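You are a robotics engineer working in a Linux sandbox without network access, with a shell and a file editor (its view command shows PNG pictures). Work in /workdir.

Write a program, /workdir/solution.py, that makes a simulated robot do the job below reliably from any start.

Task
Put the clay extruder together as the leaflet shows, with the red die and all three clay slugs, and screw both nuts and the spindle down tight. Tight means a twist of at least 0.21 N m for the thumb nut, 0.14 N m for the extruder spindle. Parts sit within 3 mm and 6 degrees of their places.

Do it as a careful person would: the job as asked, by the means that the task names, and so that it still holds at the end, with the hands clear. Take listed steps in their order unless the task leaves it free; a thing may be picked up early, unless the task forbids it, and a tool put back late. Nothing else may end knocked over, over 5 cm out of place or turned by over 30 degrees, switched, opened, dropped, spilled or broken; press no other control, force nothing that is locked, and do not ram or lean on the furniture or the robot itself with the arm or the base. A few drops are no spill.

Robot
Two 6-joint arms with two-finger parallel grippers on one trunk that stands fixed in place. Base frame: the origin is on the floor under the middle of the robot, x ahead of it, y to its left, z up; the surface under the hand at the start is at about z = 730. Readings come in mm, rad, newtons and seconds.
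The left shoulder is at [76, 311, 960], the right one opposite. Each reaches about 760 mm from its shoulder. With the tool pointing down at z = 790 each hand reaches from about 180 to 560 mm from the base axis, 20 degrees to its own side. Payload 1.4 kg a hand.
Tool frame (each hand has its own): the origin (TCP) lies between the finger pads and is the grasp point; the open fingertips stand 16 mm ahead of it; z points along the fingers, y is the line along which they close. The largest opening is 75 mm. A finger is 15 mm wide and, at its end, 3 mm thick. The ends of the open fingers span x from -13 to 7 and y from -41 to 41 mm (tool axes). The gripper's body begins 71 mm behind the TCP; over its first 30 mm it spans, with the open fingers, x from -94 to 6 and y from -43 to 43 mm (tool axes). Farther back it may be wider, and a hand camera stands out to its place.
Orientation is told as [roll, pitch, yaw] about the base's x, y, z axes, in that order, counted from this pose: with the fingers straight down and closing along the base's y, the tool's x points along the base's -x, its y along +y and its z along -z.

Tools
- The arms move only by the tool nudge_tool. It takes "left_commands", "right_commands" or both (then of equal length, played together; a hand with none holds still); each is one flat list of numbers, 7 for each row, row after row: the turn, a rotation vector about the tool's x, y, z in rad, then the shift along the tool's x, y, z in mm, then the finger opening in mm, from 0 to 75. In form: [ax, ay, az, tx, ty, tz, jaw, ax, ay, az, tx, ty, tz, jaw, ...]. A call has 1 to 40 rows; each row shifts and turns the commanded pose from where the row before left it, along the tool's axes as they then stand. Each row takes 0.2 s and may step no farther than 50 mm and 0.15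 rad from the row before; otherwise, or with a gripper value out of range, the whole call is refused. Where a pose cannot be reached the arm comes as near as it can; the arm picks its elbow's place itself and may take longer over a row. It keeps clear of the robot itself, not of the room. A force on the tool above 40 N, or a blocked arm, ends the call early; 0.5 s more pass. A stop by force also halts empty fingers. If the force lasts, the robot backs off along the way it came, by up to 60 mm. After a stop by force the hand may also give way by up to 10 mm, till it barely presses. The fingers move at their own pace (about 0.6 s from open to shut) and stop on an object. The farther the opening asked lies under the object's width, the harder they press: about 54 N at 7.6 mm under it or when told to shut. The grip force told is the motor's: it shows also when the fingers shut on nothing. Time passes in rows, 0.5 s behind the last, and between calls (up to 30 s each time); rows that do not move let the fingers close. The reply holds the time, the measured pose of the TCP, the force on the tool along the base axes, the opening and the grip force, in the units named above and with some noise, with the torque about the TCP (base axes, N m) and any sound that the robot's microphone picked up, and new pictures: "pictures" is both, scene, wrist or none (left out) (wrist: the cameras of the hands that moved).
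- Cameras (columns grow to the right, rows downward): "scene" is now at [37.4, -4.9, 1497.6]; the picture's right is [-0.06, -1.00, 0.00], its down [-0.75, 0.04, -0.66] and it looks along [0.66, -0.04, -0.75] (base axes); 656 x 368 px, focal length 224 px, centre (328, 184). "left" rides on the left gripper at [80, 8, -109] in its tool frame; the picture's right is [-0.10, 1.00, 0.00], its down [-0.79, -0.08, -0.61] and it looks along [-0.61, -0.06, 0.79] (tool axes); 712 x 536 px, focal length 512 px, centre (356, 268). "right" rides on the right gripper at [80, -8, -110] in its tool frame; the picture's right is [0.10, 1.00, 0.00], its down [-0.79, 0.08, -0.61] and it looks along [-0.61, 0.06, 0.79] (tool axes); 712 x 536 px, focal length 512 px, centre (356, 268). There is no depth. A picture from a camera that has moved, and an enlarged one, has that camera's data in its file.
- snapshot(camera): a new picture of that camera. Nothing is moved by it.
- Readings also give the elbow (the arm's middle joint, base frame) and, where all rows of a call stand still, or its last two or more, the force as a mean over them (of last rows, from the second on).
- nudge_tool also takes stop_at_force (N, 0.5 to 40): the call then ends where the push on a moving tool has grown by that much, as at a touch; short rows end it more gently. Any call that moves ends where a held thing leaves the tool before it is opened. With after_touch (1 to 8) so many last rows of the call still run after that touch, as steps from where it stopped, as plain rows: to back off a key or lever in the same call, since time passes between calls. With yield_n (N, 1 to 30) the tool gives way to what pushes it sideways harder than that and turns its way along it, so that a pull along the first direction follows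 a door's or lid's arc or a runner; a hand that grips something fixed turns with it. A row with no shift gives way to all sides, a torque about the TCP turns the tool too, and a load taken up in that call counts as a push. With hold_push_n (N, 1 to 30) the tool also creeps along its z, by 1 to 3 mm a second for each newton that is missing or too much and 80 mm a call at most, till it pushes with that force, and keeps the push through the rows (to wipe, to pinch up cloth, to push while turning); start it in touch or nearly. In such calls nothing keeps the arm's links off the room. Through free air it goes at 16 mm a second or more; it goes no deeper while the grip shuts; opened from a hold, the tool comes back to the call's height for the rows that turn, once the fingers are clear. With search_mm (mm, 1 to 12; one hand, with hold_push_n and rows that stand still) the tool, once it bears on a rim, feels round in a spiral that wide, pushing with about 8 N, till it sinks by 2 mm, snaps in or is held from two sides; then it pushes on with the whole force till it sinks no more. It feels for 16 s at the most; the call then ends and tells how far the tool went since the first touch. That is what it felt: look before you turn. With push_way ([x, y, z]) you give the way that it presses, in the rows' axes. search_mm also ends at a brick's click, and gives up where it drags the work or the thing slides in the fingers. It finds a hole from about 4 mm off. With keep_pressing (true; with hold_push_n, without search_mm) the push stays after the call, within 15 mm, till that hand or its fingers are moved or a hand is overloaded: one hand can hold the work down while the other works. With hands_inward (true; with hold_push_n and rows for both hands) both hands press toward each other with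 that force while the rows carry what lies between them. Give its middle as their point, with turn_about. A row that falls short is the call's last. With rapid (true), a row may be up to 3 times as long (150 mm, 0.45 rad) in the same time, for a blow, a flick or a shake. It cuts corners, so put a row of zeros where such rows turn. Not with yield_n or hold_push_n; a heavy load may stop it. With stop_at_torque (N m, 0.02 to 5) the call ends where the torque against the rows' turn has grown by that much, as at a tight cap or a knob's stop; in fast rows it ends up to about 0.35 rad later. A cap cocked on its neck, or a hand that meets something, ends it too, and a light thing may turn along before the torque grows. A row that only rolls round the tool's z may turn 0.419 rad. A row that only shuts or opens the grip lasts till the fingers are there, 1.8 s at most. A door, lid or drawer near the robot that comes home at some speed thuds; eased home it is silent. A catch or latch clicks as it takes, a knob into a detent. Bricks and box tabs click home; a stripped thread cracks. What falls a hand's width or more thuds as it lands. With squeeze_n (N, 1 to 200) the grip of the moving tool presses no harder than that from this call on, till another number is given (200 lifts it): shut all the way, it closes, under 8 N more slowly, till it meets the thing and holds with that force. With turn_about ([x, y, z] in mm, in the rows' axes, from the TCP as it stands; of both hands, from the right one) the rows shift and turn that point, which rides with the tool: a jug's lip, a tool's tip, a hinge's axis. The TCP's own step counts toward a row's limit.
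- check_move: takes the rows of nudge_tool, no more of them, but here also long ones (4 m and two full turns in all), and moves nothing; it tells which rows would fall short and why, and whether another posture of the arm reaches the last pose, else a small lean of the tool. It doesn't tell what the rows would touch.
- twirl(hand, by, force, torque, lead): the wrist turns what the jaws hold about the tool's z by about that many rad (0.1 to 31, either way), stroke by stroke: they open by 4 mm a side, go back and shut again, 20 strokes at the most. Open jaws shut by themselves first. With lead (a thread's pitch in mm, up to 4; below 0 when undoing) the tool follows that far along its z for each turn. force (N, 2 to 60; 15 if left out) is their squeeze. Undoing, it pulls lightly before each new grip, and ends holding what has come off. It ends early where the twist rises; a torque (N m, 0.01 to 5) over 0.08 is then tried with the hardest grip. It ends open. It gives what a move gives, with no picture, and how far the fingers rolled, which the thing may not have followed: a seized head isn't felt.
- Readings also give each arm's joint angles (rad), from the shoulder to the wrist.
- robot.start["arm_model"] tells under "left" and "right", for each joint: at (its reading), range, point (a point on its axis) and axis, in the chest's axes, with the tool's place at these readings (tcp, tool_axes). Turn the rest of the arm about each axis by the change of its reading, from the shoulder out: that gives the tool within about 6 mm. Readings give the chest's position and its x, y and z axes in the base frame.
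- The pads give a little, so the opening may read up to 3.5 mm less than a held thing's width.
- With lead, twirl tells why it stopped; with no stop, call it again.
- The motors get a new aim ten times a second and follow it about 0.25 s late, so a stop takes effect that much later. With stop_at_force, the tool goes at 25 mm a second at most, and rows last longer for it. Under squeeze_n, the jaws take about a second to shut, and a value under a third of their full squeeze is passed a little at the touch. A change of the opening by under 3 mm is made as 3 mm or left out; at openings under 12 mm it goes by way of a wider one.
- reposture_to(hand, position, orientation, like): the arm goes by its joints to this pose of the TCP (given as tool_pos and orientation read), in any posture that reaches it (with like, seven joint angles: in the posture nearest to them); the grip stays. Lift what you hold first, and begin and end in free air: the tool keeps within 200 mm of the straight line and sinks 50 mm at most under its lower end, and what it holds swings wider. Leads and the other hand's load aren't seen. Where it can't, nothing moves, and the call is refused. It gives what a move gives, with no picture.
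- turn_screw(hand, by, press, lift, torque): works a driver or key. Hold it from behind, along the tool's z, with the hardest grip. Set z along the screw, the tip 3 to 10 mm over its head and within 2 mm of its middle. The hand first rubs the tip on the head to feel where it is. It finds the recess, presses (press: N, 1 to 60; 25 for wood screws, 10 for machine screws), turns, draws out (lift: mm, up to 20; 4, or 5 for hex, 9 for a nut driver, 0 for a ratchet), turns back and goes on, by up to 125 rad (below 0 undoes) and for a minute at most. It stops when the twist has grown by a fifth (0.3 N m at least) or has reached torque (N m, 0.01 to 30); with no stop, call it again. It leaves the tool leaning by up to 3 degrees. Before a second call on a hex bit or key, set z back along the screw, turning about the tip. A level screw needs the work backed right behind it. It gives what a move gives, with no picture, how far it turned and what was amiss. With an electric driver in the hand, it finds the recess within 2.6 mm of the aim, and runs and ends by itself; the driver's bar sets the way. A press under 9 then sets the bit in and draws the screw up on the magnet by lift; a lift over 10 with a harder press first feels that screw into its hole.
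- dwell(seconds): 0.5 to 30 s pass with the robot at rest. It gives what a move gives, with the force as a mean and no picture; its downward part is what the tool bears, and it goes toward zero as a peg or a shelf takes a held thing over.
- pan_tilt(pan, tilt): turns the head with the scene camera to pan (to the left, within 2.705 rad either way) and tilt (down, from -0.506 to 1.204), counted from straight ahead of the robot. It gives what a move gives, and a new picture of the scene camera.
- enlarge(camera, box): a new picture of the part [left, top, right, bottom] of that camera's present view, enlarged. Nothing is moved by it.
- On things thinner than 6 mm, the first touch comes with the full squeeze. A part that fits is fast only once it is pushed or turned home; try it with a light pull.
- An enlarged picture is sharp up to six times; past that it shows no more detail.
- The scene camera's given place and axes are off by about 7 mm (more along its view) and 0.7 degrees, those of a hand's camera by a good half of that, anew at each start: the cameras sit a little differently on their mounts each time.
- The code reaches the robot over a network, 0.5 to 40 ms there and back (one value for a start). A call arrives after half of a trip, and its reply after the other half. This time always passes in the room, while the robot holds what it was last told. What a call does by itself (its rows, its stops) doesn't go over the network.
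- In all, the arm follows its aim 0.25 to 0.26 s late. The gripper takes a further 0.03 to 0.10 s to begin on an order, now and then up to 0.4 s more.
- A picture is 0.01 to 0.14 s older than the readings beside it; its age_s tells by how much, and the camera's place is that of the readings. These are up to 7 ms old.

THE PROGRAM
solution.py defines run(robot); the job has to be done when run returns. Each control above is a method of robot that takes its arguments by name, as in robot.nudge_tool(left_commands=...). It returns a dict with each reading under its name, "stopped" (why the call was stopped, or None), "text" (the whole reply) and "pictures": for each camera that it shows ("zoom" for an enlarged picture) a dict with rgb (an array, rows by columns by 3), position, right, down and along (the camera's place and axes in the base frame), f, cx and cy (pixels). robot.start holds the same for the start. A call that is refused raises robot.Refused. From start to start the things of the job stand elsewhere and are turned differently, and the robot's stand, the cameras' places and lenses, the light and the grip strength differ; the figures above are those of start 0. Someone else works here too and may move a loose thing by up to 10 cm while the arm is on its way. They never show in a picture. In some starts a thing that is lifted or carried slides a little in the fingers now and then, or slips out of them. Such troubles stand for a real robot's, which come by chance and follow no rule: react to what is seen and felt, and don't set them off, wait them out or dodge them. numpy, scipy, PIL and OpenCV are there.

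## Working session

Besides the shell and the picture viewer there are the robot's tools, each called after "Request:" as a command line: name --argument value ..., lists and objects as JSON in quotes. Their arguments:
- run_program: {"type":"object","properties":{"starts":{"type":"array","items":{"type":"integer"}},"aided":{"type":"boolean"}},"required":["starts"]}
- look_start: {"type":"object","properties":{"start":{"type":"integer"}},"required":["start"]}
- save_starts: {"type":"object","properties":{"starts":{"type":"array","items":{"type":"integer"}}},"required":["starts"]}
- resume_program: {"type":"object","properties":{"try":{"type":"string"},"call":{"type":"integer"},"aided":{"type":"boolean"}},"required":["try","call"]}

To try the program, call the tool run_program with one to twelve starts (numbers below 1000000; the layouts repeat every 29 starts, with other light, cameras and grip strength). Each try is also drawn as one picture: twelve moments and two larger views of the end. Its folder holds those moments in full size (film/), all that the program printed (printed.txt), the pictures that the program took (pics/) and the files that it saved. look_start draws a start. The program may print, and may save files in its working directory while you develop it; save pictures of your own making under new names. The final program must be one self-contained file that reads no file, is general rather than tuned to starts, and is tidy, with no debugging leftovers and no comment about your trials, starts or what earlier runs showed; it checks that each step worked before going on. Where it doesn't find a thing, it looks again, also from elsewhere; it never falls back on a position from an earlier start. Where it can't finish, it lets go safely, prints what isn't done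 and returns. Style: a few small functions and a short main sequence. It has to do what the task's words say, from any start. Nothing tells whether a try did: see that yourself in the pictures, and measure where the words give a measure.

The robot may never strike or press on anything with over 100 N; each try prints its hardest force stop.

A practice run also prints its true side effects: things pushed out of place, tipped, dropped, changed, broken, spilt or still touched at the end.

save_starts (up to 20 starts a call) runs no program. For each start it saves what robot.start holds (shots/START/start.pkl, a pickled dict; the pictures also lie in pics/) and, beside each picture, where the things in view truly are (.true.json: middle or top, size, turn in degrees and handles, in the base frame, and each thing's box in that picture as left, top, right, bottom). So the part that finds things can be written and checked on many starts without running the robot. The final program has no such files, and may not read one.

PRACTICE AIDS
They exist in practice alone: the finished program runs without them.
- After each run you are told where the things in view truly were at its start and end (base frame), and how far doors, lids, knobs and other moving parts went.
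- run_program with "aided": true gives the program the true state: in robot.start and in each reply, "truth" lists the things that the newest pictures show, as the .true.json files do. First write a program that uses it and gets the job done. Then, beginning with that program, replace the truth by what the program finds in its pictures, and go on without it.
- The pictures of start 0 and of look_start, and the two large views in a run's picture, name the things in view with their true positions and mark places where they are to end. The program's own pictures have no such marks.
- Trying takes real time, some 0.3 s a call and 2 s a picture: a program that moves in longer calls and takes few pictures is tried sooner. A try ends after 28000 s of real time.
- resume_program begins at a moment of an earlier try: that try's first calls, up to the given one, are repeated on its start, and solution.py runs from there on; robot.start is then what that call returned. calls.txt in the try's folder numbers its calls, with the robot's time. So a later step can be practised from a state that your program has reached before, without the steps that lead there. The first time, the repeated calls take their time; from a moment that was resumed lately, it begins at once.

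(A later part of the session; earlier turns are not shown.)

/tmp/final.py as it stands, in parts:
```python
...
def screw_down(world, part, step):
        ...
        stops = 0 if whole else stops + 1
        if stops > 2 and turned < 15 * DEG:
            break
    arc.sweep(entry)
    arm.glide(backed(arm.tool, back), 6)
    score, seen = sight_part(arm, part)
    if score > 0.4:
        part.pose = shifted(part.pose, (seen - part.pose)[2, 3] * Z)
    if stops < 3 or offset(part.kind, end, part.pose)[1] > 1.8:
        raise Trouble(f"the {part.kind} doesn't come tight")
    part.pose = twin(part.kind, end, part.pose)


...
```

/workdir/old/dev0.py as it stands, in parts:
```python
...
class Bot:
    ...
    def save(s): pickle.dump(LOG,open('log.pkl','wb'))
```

```bash
cd /workdir; cat src/main.py; cat tools/final.py
```

```text
from screw import *


# ---------------------------------------------------------------- the job

class Step(collections.namedtuple("Step", "name kind x z depth fall")):
    """A part is let go with its foot at x and z in the stand's axes, depth under the rim of its seat; a slug then falls."""

    @property
    def hover(self):
        return self.depth + 7


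STEPS = [
    Step("red die", "die", 0, 53, 4, 0),
    Step("barrel", "barrel", 0, 57, 10, 0),
    Step("first slug", "slug", 0, 133, 8, 66),
    Step("second slug", "slug", 0, 133, 8, 44),
    Step("third slug", "slug", 0, 133, 8, 22),
    Step("piston", "piston", 0, 133, 8, 0),
    Step("yoke", "yoke", 0, 160, 24, 0),
    Step("first nut", "nut", POST_X, 181.5, 2.5, 0),
    Step("second nut", "nut", -POST_X, 181.5, 2.5, 0),
    Step("spindle", "spindle", 0, 169, 11, 0),
]


def do_step(world, step):
    """Mounts the step's part, unless it is on the stand already, and screws it down if it has a thread."""
    if len(mounted(world)) <= STEPS.index(step) + 1:
        mount(world, step)
        checkpoint(world, 'mounted')
    else:
        survey(world)
    if step.kind in THREADS:
        screw_down(world, mounted(world)[-1], step)


def persist(world, action, *arguments, tries=8):
    """Does something; when it goes wrong, frees the hands and starts over."""
    for attempt in range(tries):
        try:
            for arm in world.arms if attempt else ():
                withdraw(arm)
            return action(world, *arguments)
        except (Trouble, ValueError, world.robot.Refused) as trouble:
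            log('TROUBLE', trouble)
            reason = str(trouble)
    raise Trouble(reason)


def clear_hands(world):
    for arm in world.arms:
        withdraw(arm)
    for arm in world.arms:
        arm.park()


def check(world):
    """Makes sure that the barrel and the yoke, which hold all the rest, are still in their places."""
    group = mounted(world)
    view = world.head.view(np.concatenate([part.points for part in group]))
    view.move(inv(fit([view], group, spread_of([3, 3, 1], [0.2, 0.2, 3]), world.all_but(*group)).move))
    for part in group:
        if part.kind in ("barrel", "yoke") and fit([view], [part], spread_of(1, 1), world.all_but(part)).score < 0.6:
            raise Trouble(f"the {part.kind} doesn't show in its place any more")


def run(robot):
    world, todo = World(robot), list(STEPS)
    try:
        persist(world, prepare)
        while todo:
            checkpoint(world, todo[0].name)
            persist(world, do_step, todo[0])
            todo.pop(0)
    except Trouble as trouble:
        print(f"Not done: {', '.join(step.name for step in todo)} ({trouble}).")
    try:
        persist(world, clear_hands)
        if not todo:
            check(world)
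            print("The extruder is put together and screwed tight.")
    except Trouble as trouble:
        print(f"Not done: {trouble}.")
"""final.py [out]: the modules as one file, without the logging"""
import re,sys,ast,collections
order=['geom','kin','vision','arm','calib','survey','plan','job','screw','main']
HEAD='''"""Puts the clay extruder together as the leaflet shows, and screws its nuts and spindle down.

The parts are known by their shapes, and found by laying those shapes on the edges in the pictures. The arms first
learn their own errors from pictures of the stand. Then, part by part: one hand takes it, both hands' cameras line it
up over its seat, and it is lowered, let go and looked at again. A step that goes wrong starts over with a fresh look.
"""
'''
parts=[]
for n in order:
    s=re.sub(r'^from \w+ import \*\n','',open(f'/workdir/src/{n}.py').read(),flags=re.M)
    parts.append(re.sub(r'^ +(log|checkpoint)\(.*\n','',s,flags=re.M).strip('\n'))
text=HEAD+'\n\n\n'.join(parts)+'\n';out=sys.argv[1] if len(sys.argv)>1 else '/workdir/solution.py'
open(out,'w').write(text);tree=ast.parse(text)
uses=collections.Counter([n.id for n in ast.walk(tree) if isinstance(n,ast.Name) and isinstance(n.ctx,ast.Load)]+[n.attr for n in ast.walk(tree) if isinstance(n,ast.Attribute) and isinstance(n.ctx,ast.Load)])
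defs={n.name for n in ast.walk(tree) if isinstance(n,(ast.FunctionDef,ast.ClassDef))}|{n.id for n in ast.walk(tree) if isinstance(n,ast.Name) and isinstance(n.ctx,ast.Store)}|{n.attr for n in ast.walk(tree) if isinstance(n,ast.Attribute) and isinstance(n.ctx,ast.Store)}
print('unused',[d for d in defs if not uses[d]])
import builtins
args={a.arg for n in ast.walk(tree) if isinstance(n,ast.arguments) for a in n.args+n.kwonlyargs+[x for x in (n.vararg,n.kwarg) if x]}
imps={(a.asname or a.name) for n in ast.walk(tree) if isinstance(n,(ast.Import,ast.ImportFrom)) for a in n.names}|{n.name for n in ast.walk(tree) if isinstance(n,ast.ExceptHandler)}
print('undefined',{n.id for n in ast.walk(tree) if isinstance(n,ast.Name) and n.id not in defs|args|imps and not hasattr(builtins,n.id)})
for f in ast.walk(tree):
    if isinstance(f,ast.FunctionDef):
        loads={n.id for n in ast.walk(f) if isinstance(n,ast.Name) and isinstance(n.ctx,ast.Load)}
        idle=({n.id for n in ast.walk(f) if isinstance(n,ast.Name) and isinstance(n.ctx,ast.Store)}|{a.arg for a in f.args.args})-loads-{'_','self'}
        if idle: print('idle',f.name,idle)
lines=text.split('\n');print(len(lines),'lines; over 140:',sum(len(l)>140 for l in lines),'over 130:',sum(len(l)>130 for l in lines),'over 120:',sum(len(l)>120 for l in lines))
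```

```bash
cd /workdir; cp -r src old/src_039; sed -i 's/offset(part.kind, end, part.pose)\[1\] > 1.8:/offset(part.kind, end, part.pose)[1] > 2.4:/' src/screw.py; grep -n "2.4:" src/screw.py; python tools/final.py; grep -n "truth\|open(\|pickle\|log(" solution.py
```

```text
115:    if stops < 3 or offset(part.kind, end, part.pose)[1] > 2.4:
unused ['_']
undefined set()
1971 lines; over 140: 0 over 130: 5 over 120: 57
396:        self.colours = np.log(self.smooth) @ OPPONENTS
921:        worth = [np.log(np.diag(calibration.likely_motions(arm, q, stand))).sum() - norm((q - arm.q) * TRAVEL) / 250 for q in choices]
1632:        return promise[i] + np.log(min(seen, 60) + 0.1) + 0.3 * (i == 0)
```

Request:
run_program --starts '[78,79,80,81,82,83,85,86,87,88,89,90]' --aided false

```text
start 78: the program ran to its end; ended at 1449 s after 949 calls; force stops 0; side effects: none; picture: runs/040_start78/film.png
truly, at the start (base frame, mm): extruder stand middle [438.0, -15.0, 834.0], turned -7.0 degrees; extruder die middle [448.0, 342.0, 737.0], turned -13.0 degrees; extruder barrel middle [385.0, 176.0, 784.0], turned -90.0 degrees; clay slug middle [355.0, 97.0, 753.0], turned -90.0 degrees; clay slug middle [554.0, 125.0, 741.0], turned -68.0 degrees; clay slug middle [466.0, 100.0, 753.0], turned -94.0 degrees; extruder piston middle [297.0, -233.0, 748.0], turned 121.0 degrees; extruder yoke middle [450.0, -182.0, 752.0], turned -127.0 degrees; thumb nut middle [347.0, -152.0, 751.0], turned -79.0 degrees; thumb nut middle [542.0, -182.0, 742.0], turned 68.0 degrees; extruder spindle middle [432.0, -365.0, 751.0], turned -127.0 degrees; extruder die middle [344.0, 258.0, 749.0], turned -90.0 degrees; extruder board middle [420.0, -35.0, 753.0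], turned -90.0 degrees; extruder die middle [496.0, 258.0, 749.0], turned -90.0 degrees; leaflet middle [703.0, -150.0, 863.0], turned -97.0 degrees
truly, at the end (base frame, mm): extruder stand middle [439.0, -15.0, 834.0], turned -7.0 degrees; extruder barrel middle [439.0, -15.0, 841.0], turned -83.0 degrees; clay slug middle [439.0, -14.0, 864.0], turned -112.0 degrees; clay slug middle [439.0, -15.0, 820.0], turned -91.0 degrees; extruder piston middle [439.0, -14.0, 886.0], turned 27.0 degrees; extruder yoke middle [439.0, -15.0, 912.0], turned 173.0 degrees; thumb nut middle [383.0, -8.0, 925.0], turned -10.0 degrees; thumb nut middle [494.0, -21.0, 925.0], turned 64.0 degrees; extruder spindle middle [439.0, -15.0, 949.0], turned -84.0 degrees; extruder die middle [344.0, 258.0, 749.0], turned -90.0 degrees; extruder die middle [496.0, 258.0, 749.0], turned -90.0 degrees
The extruder is put together and screwed tight.

start 79: the program ran to its end; ended at 1398 s after 921 calls; force stops 0; side effects: none; picture: runs/040_start79/film.png
truly, at the start (base frame, mm): extruder stand middle [470.0, 65.0, 834.0], turned -90.0 degrees; extruder die middle [488.0, 427.0, 737.0], turned 129.0 degrees; extruder barrel middle [435.0, 276.0, 784.0], turned -90.0 degrees; clay slug middle [590.0, 205.0, 749.0], turned -13.0 degrees; clay slug middle [522.0, 212.0, 753.0], turned 3.0 degrees; clay slug middle [424.0, 183.0, 753.0], turned 3.0 degrees; extruder piston middle [436.0, -131.0, 753.0], turned -155.0 degrees; extruder yoke middle [568.0, -152.0, 752.0], turned -164.0 degrees; thumb nut middle [433.0, -61.0, 751.0], turned 76.0 degrees; thumb nut middle [568.0, 140.0, 751.0], turned -21.0 degrees; extruder spindle middle [441.0, -291.0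, 750.0], turned 42.0 degrees; extruder die middle [394.0, 358.0, 749.0], turned -90.0 degrees; extruder board middle [470.0, 65.0, 753.0], turned -90.0 degrees; extruder die middle [546.0, 358.0, 749.0], turned -90.0 degrees
truly, at the end (base frame, mm): extruder stand middle [470.0, 65.0, 834.0], turned -90.0 degrees; extruder die middle [471.0, 65.0, 802.0], turned 116.0 degrees; extruder barrel middle [472.0, 65.0, 841.0], turned -140.0 degrees; clay slug middle [472.0, 64.0, 864.0], turned -5.0 degrees; clay slug middle [471.0, 66.0, 842.0], turned -28.0 degrees; extruder piston middle [472.0, 65.0, 886.0], turned -140.0 degrees; extruder yoke middle [471.0, 65.0, 912.0], turned -90.0 degrees; thumb nut middle [470.0, 9.0, 925.0], turned 62.0 degrees; thumb nut middle [470.0, 121.0, 925.0], turned -31.0 degrees; extruder spindle middle [471.0, 65.0, 949.0], turned -77.0 degrees; extruder die middle [394.0, 358.0, 749.0], turned -90.0 degrees; extruder die middle [546.0, 358.0, 749.0], turned -90.0 degrees
The extruder is put together and screwed tight.

start 80: the program ran to its end; ended at 1456 s after 924 calls; force stops 0; side effects: none; picture: runs/040_start80/film.png
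truly, at the start (base frame, mm): extruder stand middle [470.0, -35.0, 834.0], turned -90.0 degrees; extruder die middle [514.0, 345.0, 737.0], turned 115.0 degrees; extruder barrel middle [412.0, 181.0, 784.0], turned -1.0 degrees; clay slug middle [561.0, 67.0, 753.0], turned -175.0 degrees; clay slug middle [474.0, 78.0, 753.0], turned -179.0 degrees; clay slug middle [556.0, 180.0, 753.0], turned -168.0 degrees; extruder piston middle [471.0, -280.0, 753.0], turned 167.0 degrees; extruder yoke middle [544.0, -261.0, 752.0], turned -108.0 degrees; thumb nut middle [364.0, -80.0, 751.0], turned -88.0 degrees; thumb nut middle [552.0, -101.0, 751.0], turned 1.0 degrees; extruder spindle middle [343.0, -333.0, 745.0], turned 148.0 degrees; extruder die middle [394.0, 258.0, 749.0], turned -90.0 degrees; extruder board middle [470.0, -35.0, 753.0], turned -90.0 degrees; extruder die middle [546.0, 258.0, 749.0], turned -90.0 degrees
truly, at the end (base frame, mm): extruder stand middle [471.0, -35.0, 834.0], turned -90.0 degrees; extruder barrel middle [473.0, -35.0, 841.0], turned -49.0 degrees; clay slug middle [472.0, -35.0, 864.0], turned 179.0 degrees; clay slug middle [473.0, -34.0, 820.0], turned 178.0 degrees; clay slug middle [472.0, -36.0, 842.0], turned 176.0 degrees; extruder piston middle [473.0, -36.0, 886.0], turned -163.0 degrees; extruder yoke middle [472.0, -34.0, 912.0], turned -90.0 degrees; thumb nut middle [472.0, 21.0, 925.0], turned -112.0 degrees; thumb nut middle [471.0, -91.0, 925.0], turned -74.0 degrees; extruder spindle middle [472.0, -34.0, 949.0], turned -128.0 degrees; extruder die middle [395.0, 258.0, 749.0], turned -90.0 degrees; extruder die middle [547.0, 258.0, 749.0], turned -90.0 degrees
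The extruder is put together and screwed tight.

start 81: the program ran to its end; ended at 1559 s after 981 calls; force stops 0; side effects: none; picture: runs/040_start81/film.png
truly, at the start (base frame, mm): extruder stand middle [494.0, 23.0, 834.0], turned 96.0 degrees; extruder die middle [456.0, 344.0, 749.0], turned 0.0 degrees; extruder barrel middle [502.0, 233.0, 784.0], turned -66.0 degrees; clay slug middle [490.0, 154.0, 753.0], turned -101.0 degrees; clay slug middle [608.0, 156.0, 741.0], turned 18.0 degrees; clay slug middle [395.0, 165.0, 753.0], turned 91.0 degrees; extruder piston middle [442.0, -163.0, 753.0], turned -133.0 degrees; extruder yoke middle [374.0, -3.0, 752.0], turned 80.0 degrees; thumb nut middle [512.0, -214.0, 751.0], turned 108.0 degrees; thumb nut middle [508.0, -131.0, 751.0], turned 70.0 degrees; extruder spindle middle [360.0, -302.0, 751.0], turned -112.0 degrees; extruder die middle [394.0, 308.0, 749.0], turned -90.0 degrees; extruder die middle [546.0, 308.0, 749.0], turned -90.0 degrees
truly, at the end (base frame, mm): extruder stand middle [495.0, 24.0, 834.0], turned 96.0 degrees; extruder barrel middle [496.0, 24.0, 841.0], turned -90.0 degrees; clay slug middle [495.0, 24.0, 820.0], turned -104.0 degrees; clay slug middle [496.0, 24.0, 864.0], turned 13.0 degrees; extruder piston middle [496.0, 23.0, 886.0], turned -116.0 degrees; extruder yoke middle [495.0, 23.0, 912.0], turned 95.0 degrees; thumb nut middle [489.0, 79.0, 925.0], turned 126.0 degrees; thumb nut middle [500.0, -32.0, 925.0], turned 63.0 degrees; extruder spindle middle [495.0, 23.0, 949.0], turned -123.0 degrees; extruder die middle [394.0, 308.0, 749.0], turned -90.0 degrees; extruder die middle [546.0, 308.0, 749.0], turned -90.0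 degrees
The extruder is put together and screwed tight.

start 82: the program ran to its end; ended at 1650 s after 1098 calls; force stops 0; side effects: none; picture: runs/040_start82/film.png
truly, at the start (base frame, mm): extruder stand middle [586.0, 20.0, 834.0], turned 125.0 degrees; extruder die middle [506.0, 399.0, 737.0], turned -107.0 degrees; extruder barrel middle [496.0, 241.0, 784.0], turned 175.0 degrees; clay slug middle [425.0, 187.0, 753.0], turned 65.0 degrees; clay slug middle [535.0, 145.0, 753.0], turned -90.0 degrees; clay slug middle [583.0, 201.0, 753.0], turned -103.0 degrees; extruder piston middle [400.0, -134.0, 749.0], turned -165.0 degrees; extruder yoke middle [591.0, -222.0, 752.0], turned 58.0 degrees; thumb nut middle [458.0, -46.0, 751.0], turned -174.0 degrees; thumb nut middle [398.0, -222.0, 742.0], turned 58.0 degrees; extruder spindle middle [429.0, -331.0, 750.0], turned 11.0 degrees; extruder die middle [444.0, 308.0, 749.0], turned -90.0 degrees; extruder board middle [520.0, 15.0, 753.0], turned -90.0 degrees; extruder die middle [596.0, 308.0, 749.0], turned -90.0 degrees
truly, at the end (base frame, mm): extruder stand middle [577.0, 20.0, 834.0], turned 117.0 degrees; extruder barrel middle [577.0, 20.0, 841.0], turned 150.0 degrees; clay slug middle [577.0, 19.0, 820.0], turned -133.0 degrees; clay slug middle [576.0, 21.0, 842.0], turned -141.0 degrees; extruder piston middle [576.0, 20.0, 886.0], turned -102.0 degrees; extruder yoke middle [577.0, 20.0, 912.0], turned -63.0 degrees; thumb nut middle [552.0, 70.0, 925.0], turned 169.0 degrees; thumb nut middle [603.0, -30.0, 925.0], turned 96.0 degrees; extruder spindle middle [577.0, 20.0, 949.0], turned 19.0 degrees; extruder die middle [444.0, 308.0, 749.0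], turned -90.0 degrees; extruder die middle [596.0, 308.0, 749.0], turned -90.0 degrees
The extruder is put together and screwed tight.

start 83: the program ran to its end; ended at 1630 s after 1084 calls; force stops 0; side effects: none; picture: runs/040_start83/film.png
truly, at the start (base frame, mm): extruder stand middle [538.0, 2.0, 834.0], turned -26.0 degrees; extruder die middle [468.0, 356.0, 745.0], turned -51.0 degrees; extruder barrel middle [373.0, 222.0, 784.0], turned 13.0 degrees; clay slug middle [607.0, 178.0, 741.0], turned 138.0 degrees; clay slug middle [504.0, 158.0, 753.0], turned 30.0 degrees; clay slug middle [520.0, 220.0, 753.0], turned -90.0 degrees; extruder piston middle [405.0, -51.0, 753.0], turned 82.0 degrees; extruder yoke middle [579.0, -207.0, 752.0], turned -28.0 degrees; thumb nut middle [371.0, -184.0, 751.0], turned 79.0 degrees; thumb nut middle [348.0, -67.0, 742.0], turned -93.0 degrees; extruder spindle middle [571.0, -377.0, 745.0], turned 139.0 degrees; extruder die middle [394.0, 308.0, 749.0], turned -90.0 degrees; extruder board middle [470.0, 15.0, 753.0], turned -90.0 degrees; extruder die middle [546.0, 308.0, 749.0], turned -90.0 degrees
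truly, at the end (base frame, mm): extruder stand middle [539.0, 2.0, 834.0], turned -26.0 degrees; extruder barrel middle [538.0, 2.0, 841.0], turned -27.0 degrees; clay slug middle [539.0, 2.0, 864.0], turned 115.0 degrees; clay slug middle [538.0, 1.0, 820.0], turned 13.0 degrees; clay slug middle [538.0, 3.0, 842.0], turned -114.0 degrees; extruder piston middle [538.0, 2.0, 886.0], turned 75.0 degrees; extruder yoke middle [538.0, 2.0, 912.0], turned -26.0 degrees; thumb nut middle [589.0, -23.0, 925.0], turned 85.0 degrees; thumb nut middle [488.0, 26.0, 925.0], turned -30.0 degrees; extruder spindle middle [538.0, 2.0, 949.0], turned -144.0 degrees; extruder die middle [394.0, 308.0, 749.0], turned -90.0 degrees; extruder die middle [546.0, 308.0, 749.0], turned -90.0 degrees
The extruder is put together and screwed tight.

start 85: the program ran to its end; ended at 1623 s after 1085 calls; force stops 0; side effects: none; picture: runs/040_start85/film.png
truly, at the start (base frame, mm): extruder stand middle [538.0, -100.0, 833.0], turned 178.0 degrees; extruder die middle [504.0, 348.0, 737.0], turned 97.0 degrees; extruder barrel middle [469.0, 278.0, 784.0], turned -2.0 degrees; clay slug middle [402.0, 84.0, 753.0], turned 145.0 degrees; clay slug middle [485.0, 95.0, 753.0], turned -90.0 degrees; clay slug middle [579.0, 100.0, 753.0], turned 146.0 degrees; extruder piston middle [384.0, -211.0, 753.0], turned -31.0 degrees; extruder yoke middle [561.0, -267.0, 752.0], turned -113.0 degrees; thumb nut middle [482.0, -193.0, 751.0], turned -23.0 degrees; thumb nut middle [385.0, -122.0, 751.0], turned -170.0 degrees; extruder spindle middle [417.0, -291.0, 757.0], turned 20.0 degrees; extruder board middle [470.0, -35.0, 753.0], turned -90.0 degrees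; extruder die middle [394.0, 258.0, 749.0], turned -90.0 degrees; extruder die middle [546.0, 258.0, 749.0], turned -90.0 degrees
truly, at the end (base frame, mm): extruder stand middle [539.0, -102.0, 833.0], turned 175.0 degrees; extruder barrel middle [540.0, -103.0, 840.0], turned -119.0 degrees; clay slug middle [540.0, -103.0, 819.0], turned -133.0 degrees; clay slug middle [541.0, -103.0, 863.0], turned 102.0 degrees; extruder piston middle [541.0, -103.0, 885.0], turned -11.0 degrees; extruder yoke middle [541.0, -102.0, 911.0], turned 175.0 degrees; thumb nut middle [485.0, -98.0, 925.0], turned -41.0 degrees; thumb nut middle [596.0, -107.0, 923.0], turned 155.0 degrees; extruder spindle middle [542.0, -102.0, 948.0], turned -62.0 degrees; extruder die middle [394.0, 258.0, 749.0], turned -90.0 degrees; extruder die middle [546.0, 258.0, 749.0], turned -90.0 degrees
The extruder is put together and screwed tight.

start 86: the program ran to its end; ended at 1461 s after 939 calls; force stops 0; side effects: none; picture: runs/040_start86/film.png
truly, at the start (base frame, mm): extruder stand middle [470.0, -35.0, 834.0], turned -90.0 degrees; extruder die middle [470.0, 258.0, 749.0], turned -90.0 degrees; extruder barrel middle [487.0, 341.0, 772.0], turned 170.0 degrees; clay slug middle [379.0, 126.0, 753.0], turned -106.0 degrees; clay slug middle [573.0, 93.0, 753.0], turned -80.0 degrees; clay slug middle [547.0, 156.0, 753.0], turned 139.0 degrees; extruder piston middle [348.0, 29.0, 749.0], turned 122.0 degrees; extruder yoke middle [543.0, -271.0, 752.0], turned 130.0 degrees; thumb nut middle [367.0, -55.0, 751.0], turned 45.0 degrees; thumb nut middle [371.0, -277.0, 751.0], turned 136.0 degrees; extruder spindle middle [467.0, -466.0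, 745.0], turned 65.0 degrees; extruder die middle [394.0, 258.0, 749.0], turned -90.0 degrees; extruder board middle [470.0, -35.0, 753.0], turned -90.0 degrees; extruder die middle [546.0, 258.0, 749.0], turned -90.0 degrees
truly, at the end (base frame, mm): extruder stand middle [471.0, -35.0, 834.0], turned -90.0 degrees; extruder barrel middle [472.0, -34.0, 841.0], turned -169.0 degrees; clay slug middle [472.0, -34.0, 864.0], turned -85.0 degrees; clay slug middle [473.0, -33.0, 820.0], turned 124.0 degrees; extruder piston middle [473.0, -34.0, 886.0], turned 57.0 degrees; extruder yoke middle [471.0, -34.0, 912.0], turned -89.0 degrees; thumb nut middle [471.0, 21.0, 925.0], turned 43.0 degrees; thumb nut middle [471.0, -91.0, 925.0], turned -19.0 degrees; extruder spindle middle [471.0, -34.0, 949.0], turned 154.0 degrees; extruder die middle [394.0, 258.0, 749.0], turned -90.0 degrees; extruder die middle [546.0, 258.0, 749.0], turned -90.0 degrees
The extruder is put together and screwed tight.

start 87: the program ran to its end; ended at 1469 s after 943 calls; force stops 0; side effects: none; picture: runs/040_start87/film.png
truly, at the start (base frame, mm): extruder stand middle [470.0, 65.0, 834.0], turned -90.0 degrees; extruder die middle [495.0, 441.0, 737.0], turned -55.0 degrees; extruder barrel middle [414.0, 272.0, 784.0], turned -76.0 degrees; clay slug middle [437.0, 181.0, 753.0], turned 84.0 degrees; clay slug middle [559.0, 174.0, 753.0], turned -71.0 degrees; clay slug middle [487.0, 249.0, 753.0], turned -36.0 degrees; extruder piston middle [346.0, -147.0, 748.0], turned -51.0 degrees; extruder yoke middle [561.0, -13.0, 752.0], turned 90.0 degrees; thumb nut middle [439.0, -51.0, 751.0], turned -133.0 degrees; thumb nut middle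 [473.0, -139.0, 751.0], turned -46.0 degrees; extruder spindle middle [402.0, -273.0, 750.0], turned 97.0 degrees; extruder die middle [394.0, 358.0, 749.0], turned -90.0 degrees; extruder board middle [470.0, 65.0, 753.0], turned -90.0 degrees; extruder die middle [546.0, 358.0, 749.0], turned -90.0 degrees
truly, at the end (base frame, mm): extruder stand middle [471.0, 65.0, 834.0], turned -90.0 degrees; extruder barrel middle [472.0, 65.0, 841.0], turned -33.0 degrees; clay slug middle [473.0, 66.0, 842.0], turned 74.0 degrees; clay slug middle [473.0, 65.0, 864.0], turned -77.0 degrees; clay slug middle [472.0, 66.0, 820.0], turned -59.0 degrees; extruder piston middle [472.0, 65.0, 886.0], turned 27.0 degrees; extruder yoke middle [471.0, 65.0, 912.0], turned 90.0 degrees; thumb nut middle [471.0, 121.0, 925.0], turned 79.0 degrees; thumb nut middle [471.0, 9.0, 925.0], turned -55.0 degrees; extruder spindle middle [471.0, 65.0, 949.0], turned -168.0 degrees; extruder die middle [395.0, 358.0, 749.0], turned -90.0 degrees; extruder die middle [547.0, 358.0, 749.0], turned -90.0 degrees
The extruder is put together and screwed tight.

start 88: the program ran to its end; ended at 1556 s after 1008 calls; force stops 0; side effects: none; picture: runs/040_start88/film.png
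truly, at the start (base frame, mm): extruder stand middle [566.0, 74.0, 834.0], turned -35.0 degrees; extruder die middle [543.0, 448.0, 737.0], turned -25.0 degrees; extruder barrel middle [445.0, 279.0, 784.0], turned -142.0 degrees; clay slug middle [455.0, 197.0, 753.0], turned -90.0 degrees; clay slug middle [535.0, 195.0, 753.0], turned -90.0 degrees; clay slug middle [528.0, 269.0, 753.0], turned -108.0 degrees; extruder piston middle [397.0, -98.0, 748.0], turned 32.0 degrees; extruder yoke middle [523.0, -107.0, 752.0], turned 152.0 degrees; thumb nut middle [399.0, 2.0, 744.0], turned 96.0 degrees; thumb nut middle [421.0, 116.0, 751.0], turned 148.0 degrees; extruder spindle middle [481.0, -284.0, 750.0], turned 153.0 degrees; extruder die middle [444.0, 358.0, 749.0], turned -90.0 degrees; extruder die middle [596.0, 358.0, 749.0], turned -90.0 degrees
truly, at the end (base frame, mm): extruder stand middle [564.0, 73.0, 834.0], turned -37.0 degrees; extruder barrel middle [564.0, 73.0, 841.0], turned -165.0 degrees; clay slug middle [563.0, 73.0, 864.0], turned -117.0 degrees; extruder piston middle [564.0, 73.0, 886.0], turned 83.0 degrees; extruder yoke middle [564.0, 74.0, 912.0], turned 143.0 degrees; thumb nut middle [519.0, 107.0, 925.0], turned -85.0 degrees; thumb nut middle [609.0, 39.0, 925.0], turned 89.0 degrees; extruder spindle middle [564.0, 74.0, 949.0], turned 164.0 degrees; extruder die middle [444.0, 358.0, 749.0], turned -90.0 degrees; extruder die middle [596.0, 358.0, 749.0], turned -90.0 degrees
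The extruder is put together and screwed tight.

start 89: the program ran to its end; ended at 1537 s after 898 calls; force stops 0; side effects: none; picture: runs/040_start89/film.png
truly, at the start (base frame, mm): extruder stand middle [520.0, -35.0, 834.0], turned -90.0 degrees; extruder die middle [477.0, 348.0, 737.0], turned -23.0 degrees; extruder barrel middle [565.0, 181.0, 784.0], turned 109.0 degrees; clay slug middle [430.0, 48.0, 753.0], turned -28.0 degrees; clay slug middle [451.0, 149.0, 753.0], turned -111.0 degrees; clay slug middle [643.0, 152.0, 748.0], turned -139.0 degrees; extruder piston middle [400.0, -227.0, 749.0], turned 80.0 degrees; extruder yoke middle [618.0, -233.0, 752.0], turned 9.0 degrees; thumb nut middle [429.0, -70.0, 751.0], turned 113.0 degrees; thumb nut middle [641.0, -25.0, 744.0], turned 118.0 degrees; extruder spindle middle [561.0, -382.0, 751.0], turned -73.0 degrees; extruder die middle [444.0, 258.0, 749.0], turned -90.0 degrees; extruder board middle [520.0, -35.0, 753.0], turned -90.0 degrees
truly, at the end (base frame, mm): extruder stand middle [520.0, -36.0, 834.0], turned -92.0 degrees; extruder barrel middle [521.0, -36.0, 841.0], turned 101.0 degrees; clay slug middle [520.0, -37.0, 864.0], turned -155.0 degrees; extruder piston middle [521.0, -36.0, 886.0], turned 124.0 degrees; extruder yoke middle [519.0, -37.0, 912.0], turned 88.0 degrees; thumb nut middle [518.0, -92.0, 925.0], turned 76.0 degrees; thumb nut middle [522.0, 20.0, 925.0], turned 64.0 degrees; extruder spindle middle [519.0, -37.0, 949.0], turned -161.0 degrees; extruder die middle [444.0, 258.0, 749.0], turned -90.0 degrees; extruder die middle [596.0, 258.0, 749.0], turned -90.0 degrees
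The extruder is put together and screwed tight.

start 90: the program ran to its end; ended at 1535 s after 984 calls; force stops 0; side effects: none; picture: runs/040_start90/film.png
truly, at the start (base frame, mm): extruder stand middle [470.0, 115.0, 834.0], turned -90.0 degrees; extruder die middle [398.0, 325.0, 749.0], turned 63.0 degrees; extruder barrel middle [443.0, 493.0, 772.0], turned 131.0 degrees; clay slug middle [380.0, 242.0, 753.0], turned 59.0 degrees; clay slug middle [461.0, 239.0, 753.0], turned 167.0 degrees; clay slug middle [543.0, 302.0, 753.0], turned 16.0 degrees; extruder piston middle [347.0, -37.0, 748.0], turned -59.0 degrees; extruder yoke middle [571.0, -43.0, 752.0], turned -131.0 degrees; thumb nut middle [381.0, 175.0, 751.0], turned -1.0 degrees; thumb nut middle [368.0, 95.0, 751.0], turned -179.0 degrees; extruder spindle middle [471.0, -161.0, 757.0], turned -20.0 degrees; extruder die middle [394.0, 408.0, 749.0], turned -90.0 degrees; extruder board middle [470.0, 115.0, 753.0], turned -90.0 degrees; extruder die middle [546.0, 408.0, 749.0], turned -90.0 degrees
truly, at the end (base frame, mm): extruder stand middle [470.0, 115.0, 834.0], turned -90.0 degrees; extruder barrel middle [472.0, 116.0, 841.0], turned 99.0 degrees; clay slug middle [473.0, 116.0, 820.0], turned 152.0 degrees; clay slug middle [472.0, 116.0, 864.0], turned -6.0 degrees; extruder piston middle [472.0, 116.0, 886.0], turned 20.0 degrees; extruder yoke middle [471.0, 116.0, 912.0], turned -90.0 degrees; thumb nut middle [471.0, 171.0, 925.0], turned -57.0 degrees; thumb nut middle [470.0, 59.0, 925.0], turned 154.0 degrees; extruder spindle middle [471.0, 116.0, 949.0], turned -106.0 degrees; extruder die middle [394.0, 408.0, 749.0], turned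 -90.0 degrees; extruder die middle [546.0, 408.0, 749.0], turned -90.0 degrees
The extruder is put together and screwed tight.
```

```bash
cd /workdir; cp solution.py old/solution_040.py; ls runs/040_start85 runs/040_start85/film; tail -30 runs/040_start85/calls.txt | cut -c1-260
```

```text
runs/040_start85:
calls.txt
film
film.png
pics
printed.txt
solution.py

runs/040_start85/film:
00_0s.png
01_74s.png
02_181s.png
03_259s.png
04_433s.png
05_560s.png
06_724s.png
07_831s.png
08_1029s.png
09_1268s.png
10_1493s.png
11_1623s.png
1056 1571.7 s nudge_tool
1057 1572.6 s nudge_tool
1058 1576.7 s nudge_tool
1059 1576.7 s enlarge
1060 1577.7 s nudge_tool
1061 1579.0 s nudge_tool
1062 1583.2 s nudge_tool
1063 1584.1 s nudge_tool
1064 1588.0 s nudge_tool
1065 1588.0 s enlarge
1066 1589.0 s nudge_tool
1067 1590.4 s nudge_tool
1068 1591.3 s nudge_tool
1069 1592.2 s nudge_tool
1070 1592.9 s nudge_tool
1071 1592.9 s enlarge
1072 1593.9 s nudge_tool
1073 1595.3 s nudge_tool
1074 1596.3 s nudge_tool
1075 1597.2 s nudge_tool
1076 1598.0 s nudge_tool
1077 1600.5 s nudge_tool
1078 1600.5 s enlarge
1079 1607.4 s nudge_tool
1080 1607.4 s enlarge
1081 1613.0 s nudge_tool
1082 1613.1 s enlarge
1083 1618.5 s nudge_tool
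1084 1623.0 s nudge_tool
1085 1623.0 s enlarge
```

View /workdir/runs/040_start85/film.png

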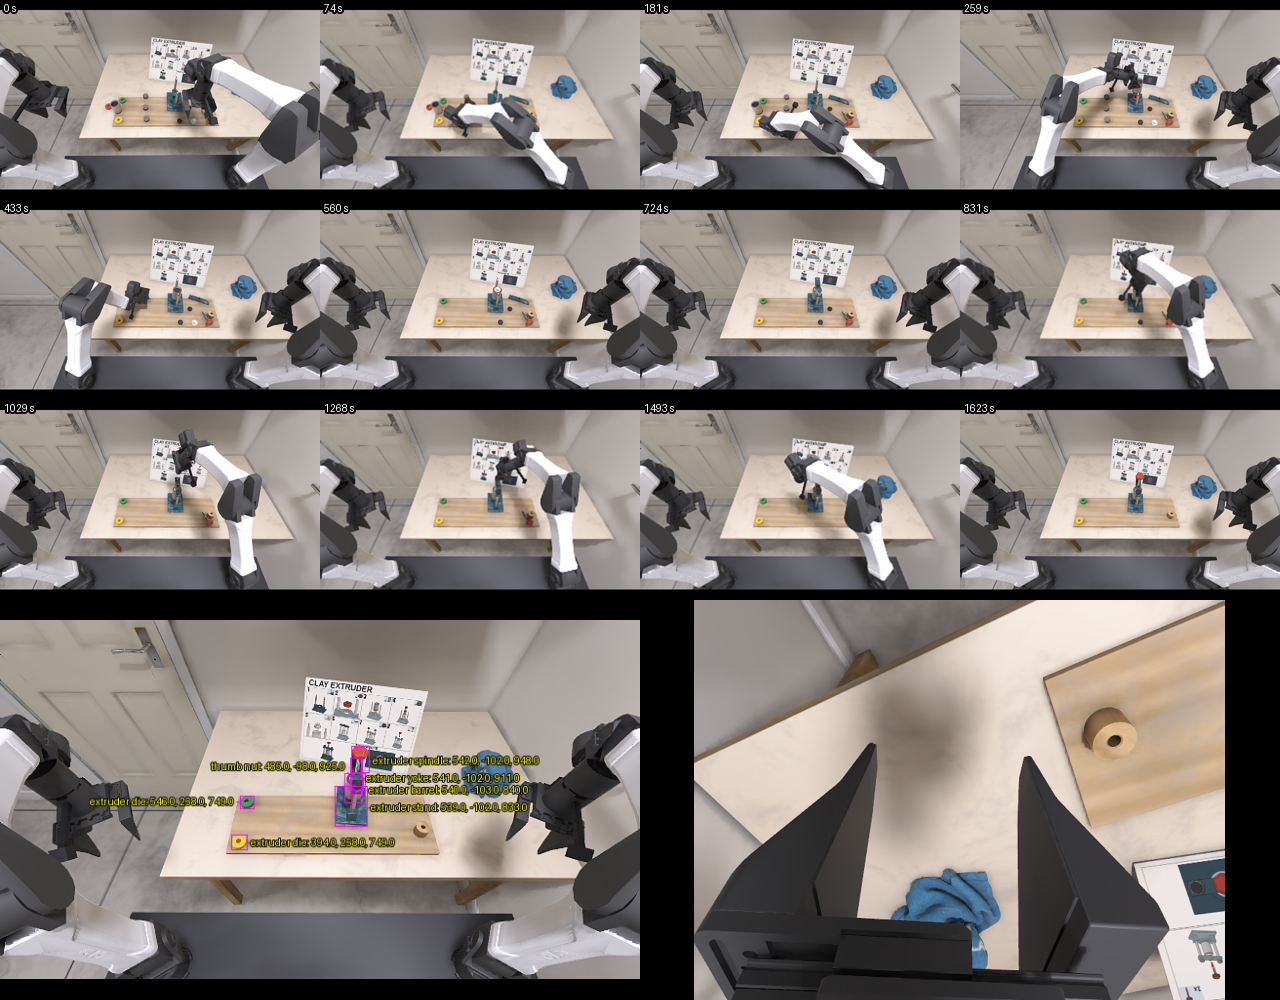

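```bash
cd /workdir; ls runs/040_start85/pics | wc -l; ls runs/040_start85/pics | tail -8; python - <<'E'
import glob,re
from PIL import Image, ImageDraw
ims=[]
for d in sorted(glob.glob('runs/040_start*')):
    ps=sorted(glob.glob(d+'/pics/*.png')+glob.glob(d+'/pics/*.jpg'),key=lambda p:int(re.findall(r'(\d+)_',p.split('/')[-1])[0]))
    im=Image.open(ps[-1]).convert('RGB'); print(d,len(ps),ps[-1],im.size)
    im.thumbnail((400,440)); ImageDraw.Draw(im).text((4,4),d[-7:],fill=(255,255,0)); ims.append(im)
W=Image.new('RGB',(400*4,440*3))
for i,im in enumerate(ims): W.paste(im,(400*(i%4),440*(i//4)))
W.save('/tmp/m.png')
E
```

```text
948
992_zoom.json
992_zoom.png
995_zoom.json
995_zoom.png
997_zoom.json
997_zoom.png
999_zoom.json
999_zoom.png
runs/040_start78 441 runs/040_start78/pics/990_zoom.png (656, 368)
runs/040_start79 413 runs/040_start79/pics/964_zoom.png (656, 368)
runs/040_start80 412 runs/040_start80/pics/967_zoom.png (656, 368)
runs/040_start81 434 runs/040_start81/pics/1025_zoom.png (656, 368)
runs/040_start82 472 runs/040_start82/pics/1143_zoom.png (656, 368)
runs/040_start83 477 runs/040_start83/pics/1124_zoom.png (656, 368)
runs/040_start85 474 runs/040_start85/pics/1124_zoom.png (656, 368)
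runs/040_start86 424 runs/040_start86/pics/981_zoom.png (656, 368)
runs/040_start87 422 runs/040_start87/pics/986_zoom.png (656, 368)
runs/040_start88 431 runs/040_start88/pics/1048_zoom.png (656, 368)
runs/040_start89 367 runs/040_start89/pics/939_zoom.png (656, 368)
runs/040_start90 436 runs/040_start90/pics/1025_zoom.png (656, 368)
```

View /tmp/m.png

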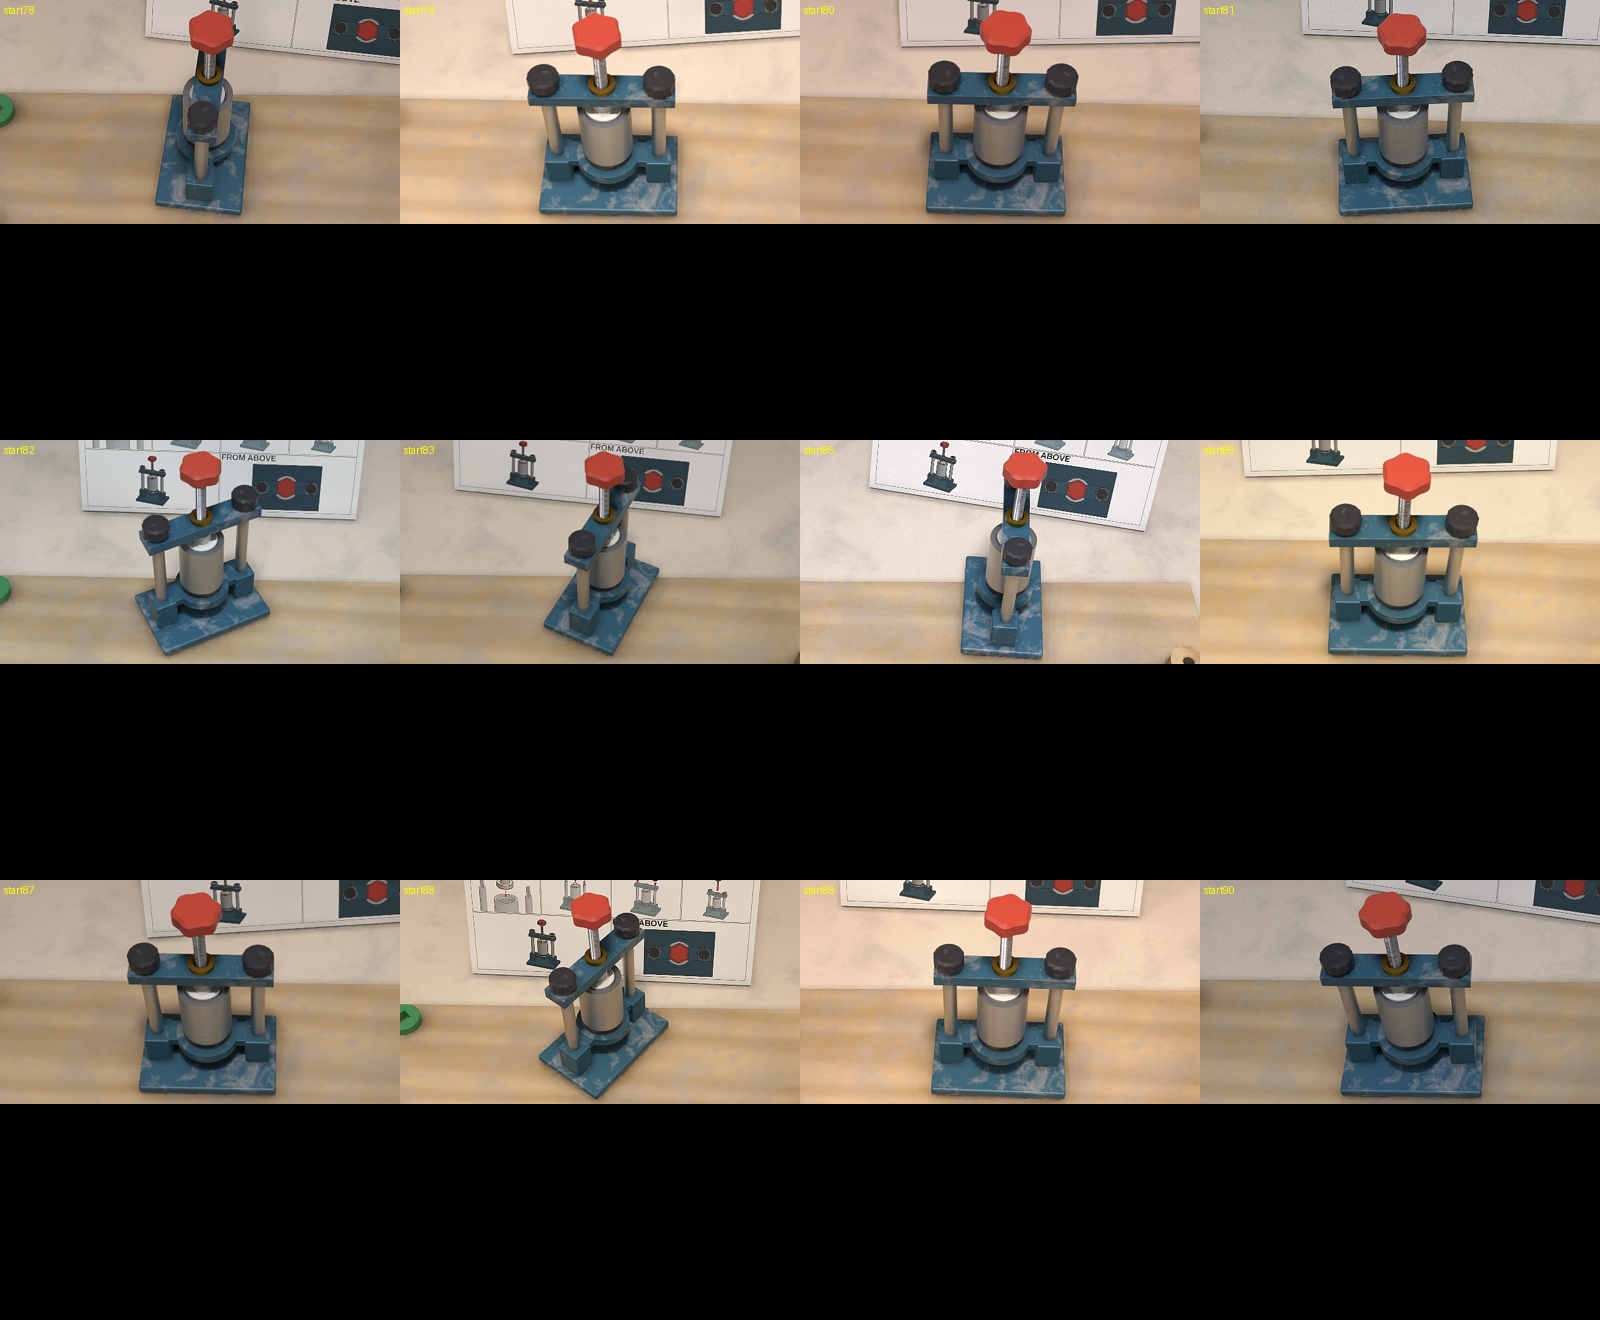

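```bash
cd /workdir; cat dev/common.py | head -120; grep -n "STROKE" runs/039_start72/log.txt | tail -40 | cut -c1-100
```

```text
from main import *
import pickle, time, traceback, sys, os, json
np.set_printoptions(suppress=True, precision=2, linewidth=200)
LOGF = open('log.txt', 'w') if __name__ != 'common' else None
VIEWF = open('views.pkl', 'wb') if LOGF else None
def log(*a):
    print(*a, file=LOGF, flush=True)
    if a and a[0] == 'TROUBLE':
        print(WORLDS[-1].robot.n, str(a[1])[:100])
        if not isinstance(a[1], Trouble): print(traceback.format_exc(), file=LOGF, flush=True)
WORLDS = []
_winit = World.__init__
def _keep(s, robot): _winit(s, robot); WORLDS[:] = [s]
World.__init__ = _keep
def short(t): return t['name'].split()[-1]
class Proxy:
    def __init__(s, robot):
        s._r = robot; s.start = robot.start; s.Refused = robot.Refused; s.n = 0; s.truth = robot.start.get('truth'); s.known = {}
    def __getattr__(s, name):
        def f(**k):
            t = time.time(); r = getattr(s._r, name)(**k); s.n += 1
            if r.get('truth'): s.truth = r['truth']
            h = 'left' if 'left_commands' in k or k.get('hand') == 'left' or k.get('camera') == 'left' else 'right'
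            o = {a: (len(b) // 7 if 'commands' in a else b) for a, b in k.items()}
            extra = ' | '.join(l for l in r['text'].split('\n') if not l.startswith(('clock','left_','right_','chest','head pan','truth')) and 'joints allow' not in l)[:400]
            if name in ('snapshot', 'enlarge'): log(f"#{s.n} {name} {k['camera']} [{time.time()-t:.1f}s]")
            else: log(f"#{s.n} {name} {o} t={r.get('clock')} {r.get(h+'_tool_pos')} F{r.get(h+'_wrist_force')} M{r.get(h+'_wrist_torque')} o={r.get(h+'_opening')} g={r.get(h+'_finger_force')} {r.get('stopped')} {extra} [{time.time()-t:.1f}s]")
            return r
        return f
def state_of(w):
    lens = lambda o: dict(o.lens, rgb=o.lens['rgb'].shape)
    return dict(n=w.robot.n, arms=[(a.errors, a.mount, a.jaw, a.load and (a.load.kind, a.load.pose), a.aim) for a in w.arms], head=w.head.errors,
                things=[(t.kind, t.pose, t.resting) for t in w.things], lens=[lens(o) for o in (w.head, *w.arms)], truth=w.robot.truth,
                readings={a: b for a, b in w.readings.items() if a not in ('pictures', 'text', 'truth', 'arm_model')})
def world_of(robot, st):
    first = robot.start; robot.n = st['n']
    pics = {k: dict(l, rgb=np.zeros(l['rgb'], np.uint8)) for k, l in zip(('scene', 'left', 'right'), st['lens'])}
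    robot.start = dict(st['readings'], pictures=pics)
    w = World(robot); robot.start = first; w.head.errors = st['head']
    for a, (e, m, j, l, aim) in zip(w.arms, st['arms']): a.errors, a.mount, a.jaw, a.load, a.aim = e, m, j, l and Thing(*l, resting=False), aim
    w.things = [Thing(k, T, resting=r) for k, T, r in st['things']]
    return w
def checkpoint(w, tag):
    if LOGF: pickle.dump(state_of(w), open(f'state_{w.robot.n}.pkl', 'wb')); log('CHECKPOINT', tag, w.robot.n, round(time.process_time()))
def restore(robot, run, n): return world_of(robot, pickle.load(open(f'/workdir/runs/{run}/state_{n}.pkl', 'rb')))
if LOGF:
    _init = View.__init__
    def _record(s, picture, owner, stance, blockers):
        _init(s, picture, owner, stance, blockers)
        png = cv2.imencode('.png', np.clip(picture['rgb'], 0, 255).astype(np.uint8), [cv2.IMWRITE_PNG_COMPRESSION, 1])[1]
        pickle.dump(dict(state_of(owner.world), picture=dict(picture, rgb=png), owner=getattr(owner, 'name', 'head'), by=sys._getframe(2).f_code.co_name), VIEWF); VIEWF.flush()
    View.__init__ = _record
def truth_things(truth):
    out = []
    for t in truth:
        k = short(t)
        if k not in SHAPES or k == 'leaflet': continue
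        T = turn(Z, t['yaw'] * DEG, t['centre']) @ pose((0, 0, -t['size'][2] / 2))
        th = Thing(k, T); th.tilt = t['tilt']; out.append(th)
        if k == 'board': out.append(Thing('holder', T @ pose((287, -37, 12))))
    return out
def show(T): return f"{T[:3,3]} z{T[:3,2]/DEG} yaw {heading(T[:3,0])/DEG:.1f}"
def true_of(w, kind, near):
    c = [t for t in w.robot.truth or [] if t['name'].endswith(kind.split()[-1])]
    if c:
        t = min(c, key=lambda t: norm(np.subtract(t['centre'], near))); return t['centre'], t['yaw'], t['tilt']
def versus(w, t):
    r = true_of(w, t.kind, t.middle)
    return f"{t.kind} {t.middle.round(1)} tilt {tilt(t.pose) / DEG:.0f}" + (f" TRUE d{(t.middle - r[0]).round(1)} tilt {r[2]}" if r else '')
def true_off(w, kind, seat):
    """the true place of the part's foot against the seat, by way of the true stand"""
    st = true_of(w, 'stand', seat[:3, 3])
    if not st: return ''
    mine = w.one('stand'); T = twin('stand', turn(Z, st[1] * DEG, st[0]) @ pose((0, 0, -92)), mine.pose) @ inv(mine.pose) @ seat
    r = true_of(w, kind, apply(T, SHAPES[kind].middle))
    return r and f"TRUE {(r[0] - apply(T, SHAPES[kind].middle)).round(1)} yaw {r[1]} tilt {r[2]} stand {st}"
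def report(w):
    st = true_of(w, 'stand', np.zeros(3))
    if not st: return ''
    T = inv(turn(Z, st[1] * DEG, st[0]) @ pose((0, 0, -92)))
    return ' '.join(f"{short(t)}{apply(T, t['centre']).round().astype(int).tolist()}/{t['tilt']}" for t in w.robot.truth if short(t) in GRIPS and norm(apply(T, t['centre'])[:2]) < 70)
whole = run
def job(robot, world=None, first=0):
    if world:
        for step in STEPS[first:]:
            checkpoint(world, step.name); persist(world, do_step, step)
        persist(world, clear_hands); check(world)
    else: whole(robot)
    print(report(WORLDS[-1]))
def run(robot):
    p = Proxy(robot)
    try: (main if 'main' in globals() else job)(p)
    except Exception: print(traceback.format_exc()[-900:])
1123:  STROKE 10 True 152.0
1133:  STROKE 11 True 152.0
1143:  STROKE 12 True 152.0
1153:  STROKE 13 True 152.0
1163:  STROKE 14 False 60.00000000000001
1173:  STROKE 15 False 7.999999999999998
1183:  STROKE 16 False 0.0
1340:  STROKE 0 True 176.0
1350:  STROKE 1 True 176.0
1360:  STROKE 2 True 176.0
1370:  STROKE 3 True 176.0
1380:  STROKE 4 True 176.0
1390:  STROKE 5 True 176.0
1400:  STROKE 6 True 176.0
1410:  STROKE 7 True 176.0
1420:  STROKE 8 True 176.0
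1430:  STROKE 9 True 176.0
1440:  STROKE 10 True 176.0
1450:  STROKE 11 True 176.0
1460:  STROKE 12 False 71.99999999999999
1470:  STROKE 13 False 7.999999999999986
1480:  STROKE 14 False 3.99999999999998
1621:  STROKE 0 True 136.00000000000003
1631:  STROKE 1 True 136.00000000000003
1641:  STROKE 2 True 136.00000000000003
1651:  STROKE 3 True 136.00000000000003
1661:  STROKE 4 True 136.00000000000003
1671:  STROKE 5 True 136.00000000000003
1681:  STROKE 6 True 136.00000000000003
1691:  STROKE 7 True 136.00000000000003
1701:  STROKE 8 True 136.00000000000003
1711:  STROKE 9 True 136.00000000000003
1721:  STROKE 10 True 136.00000000000003
1731:  STROKE 11 True 136.00000000000003
1741:  STROKE 12 True 136.00000000000003
1751:  STROKE 13 True 136.00000000000003
1761:  STROKE 14 True 136.00000000000003
1771:  STROKE 15 False 120.00000000000001
1781:  STROKE 16 False 4.000000000000005
1791:  STROKE 17 False 4.000000000000005
```

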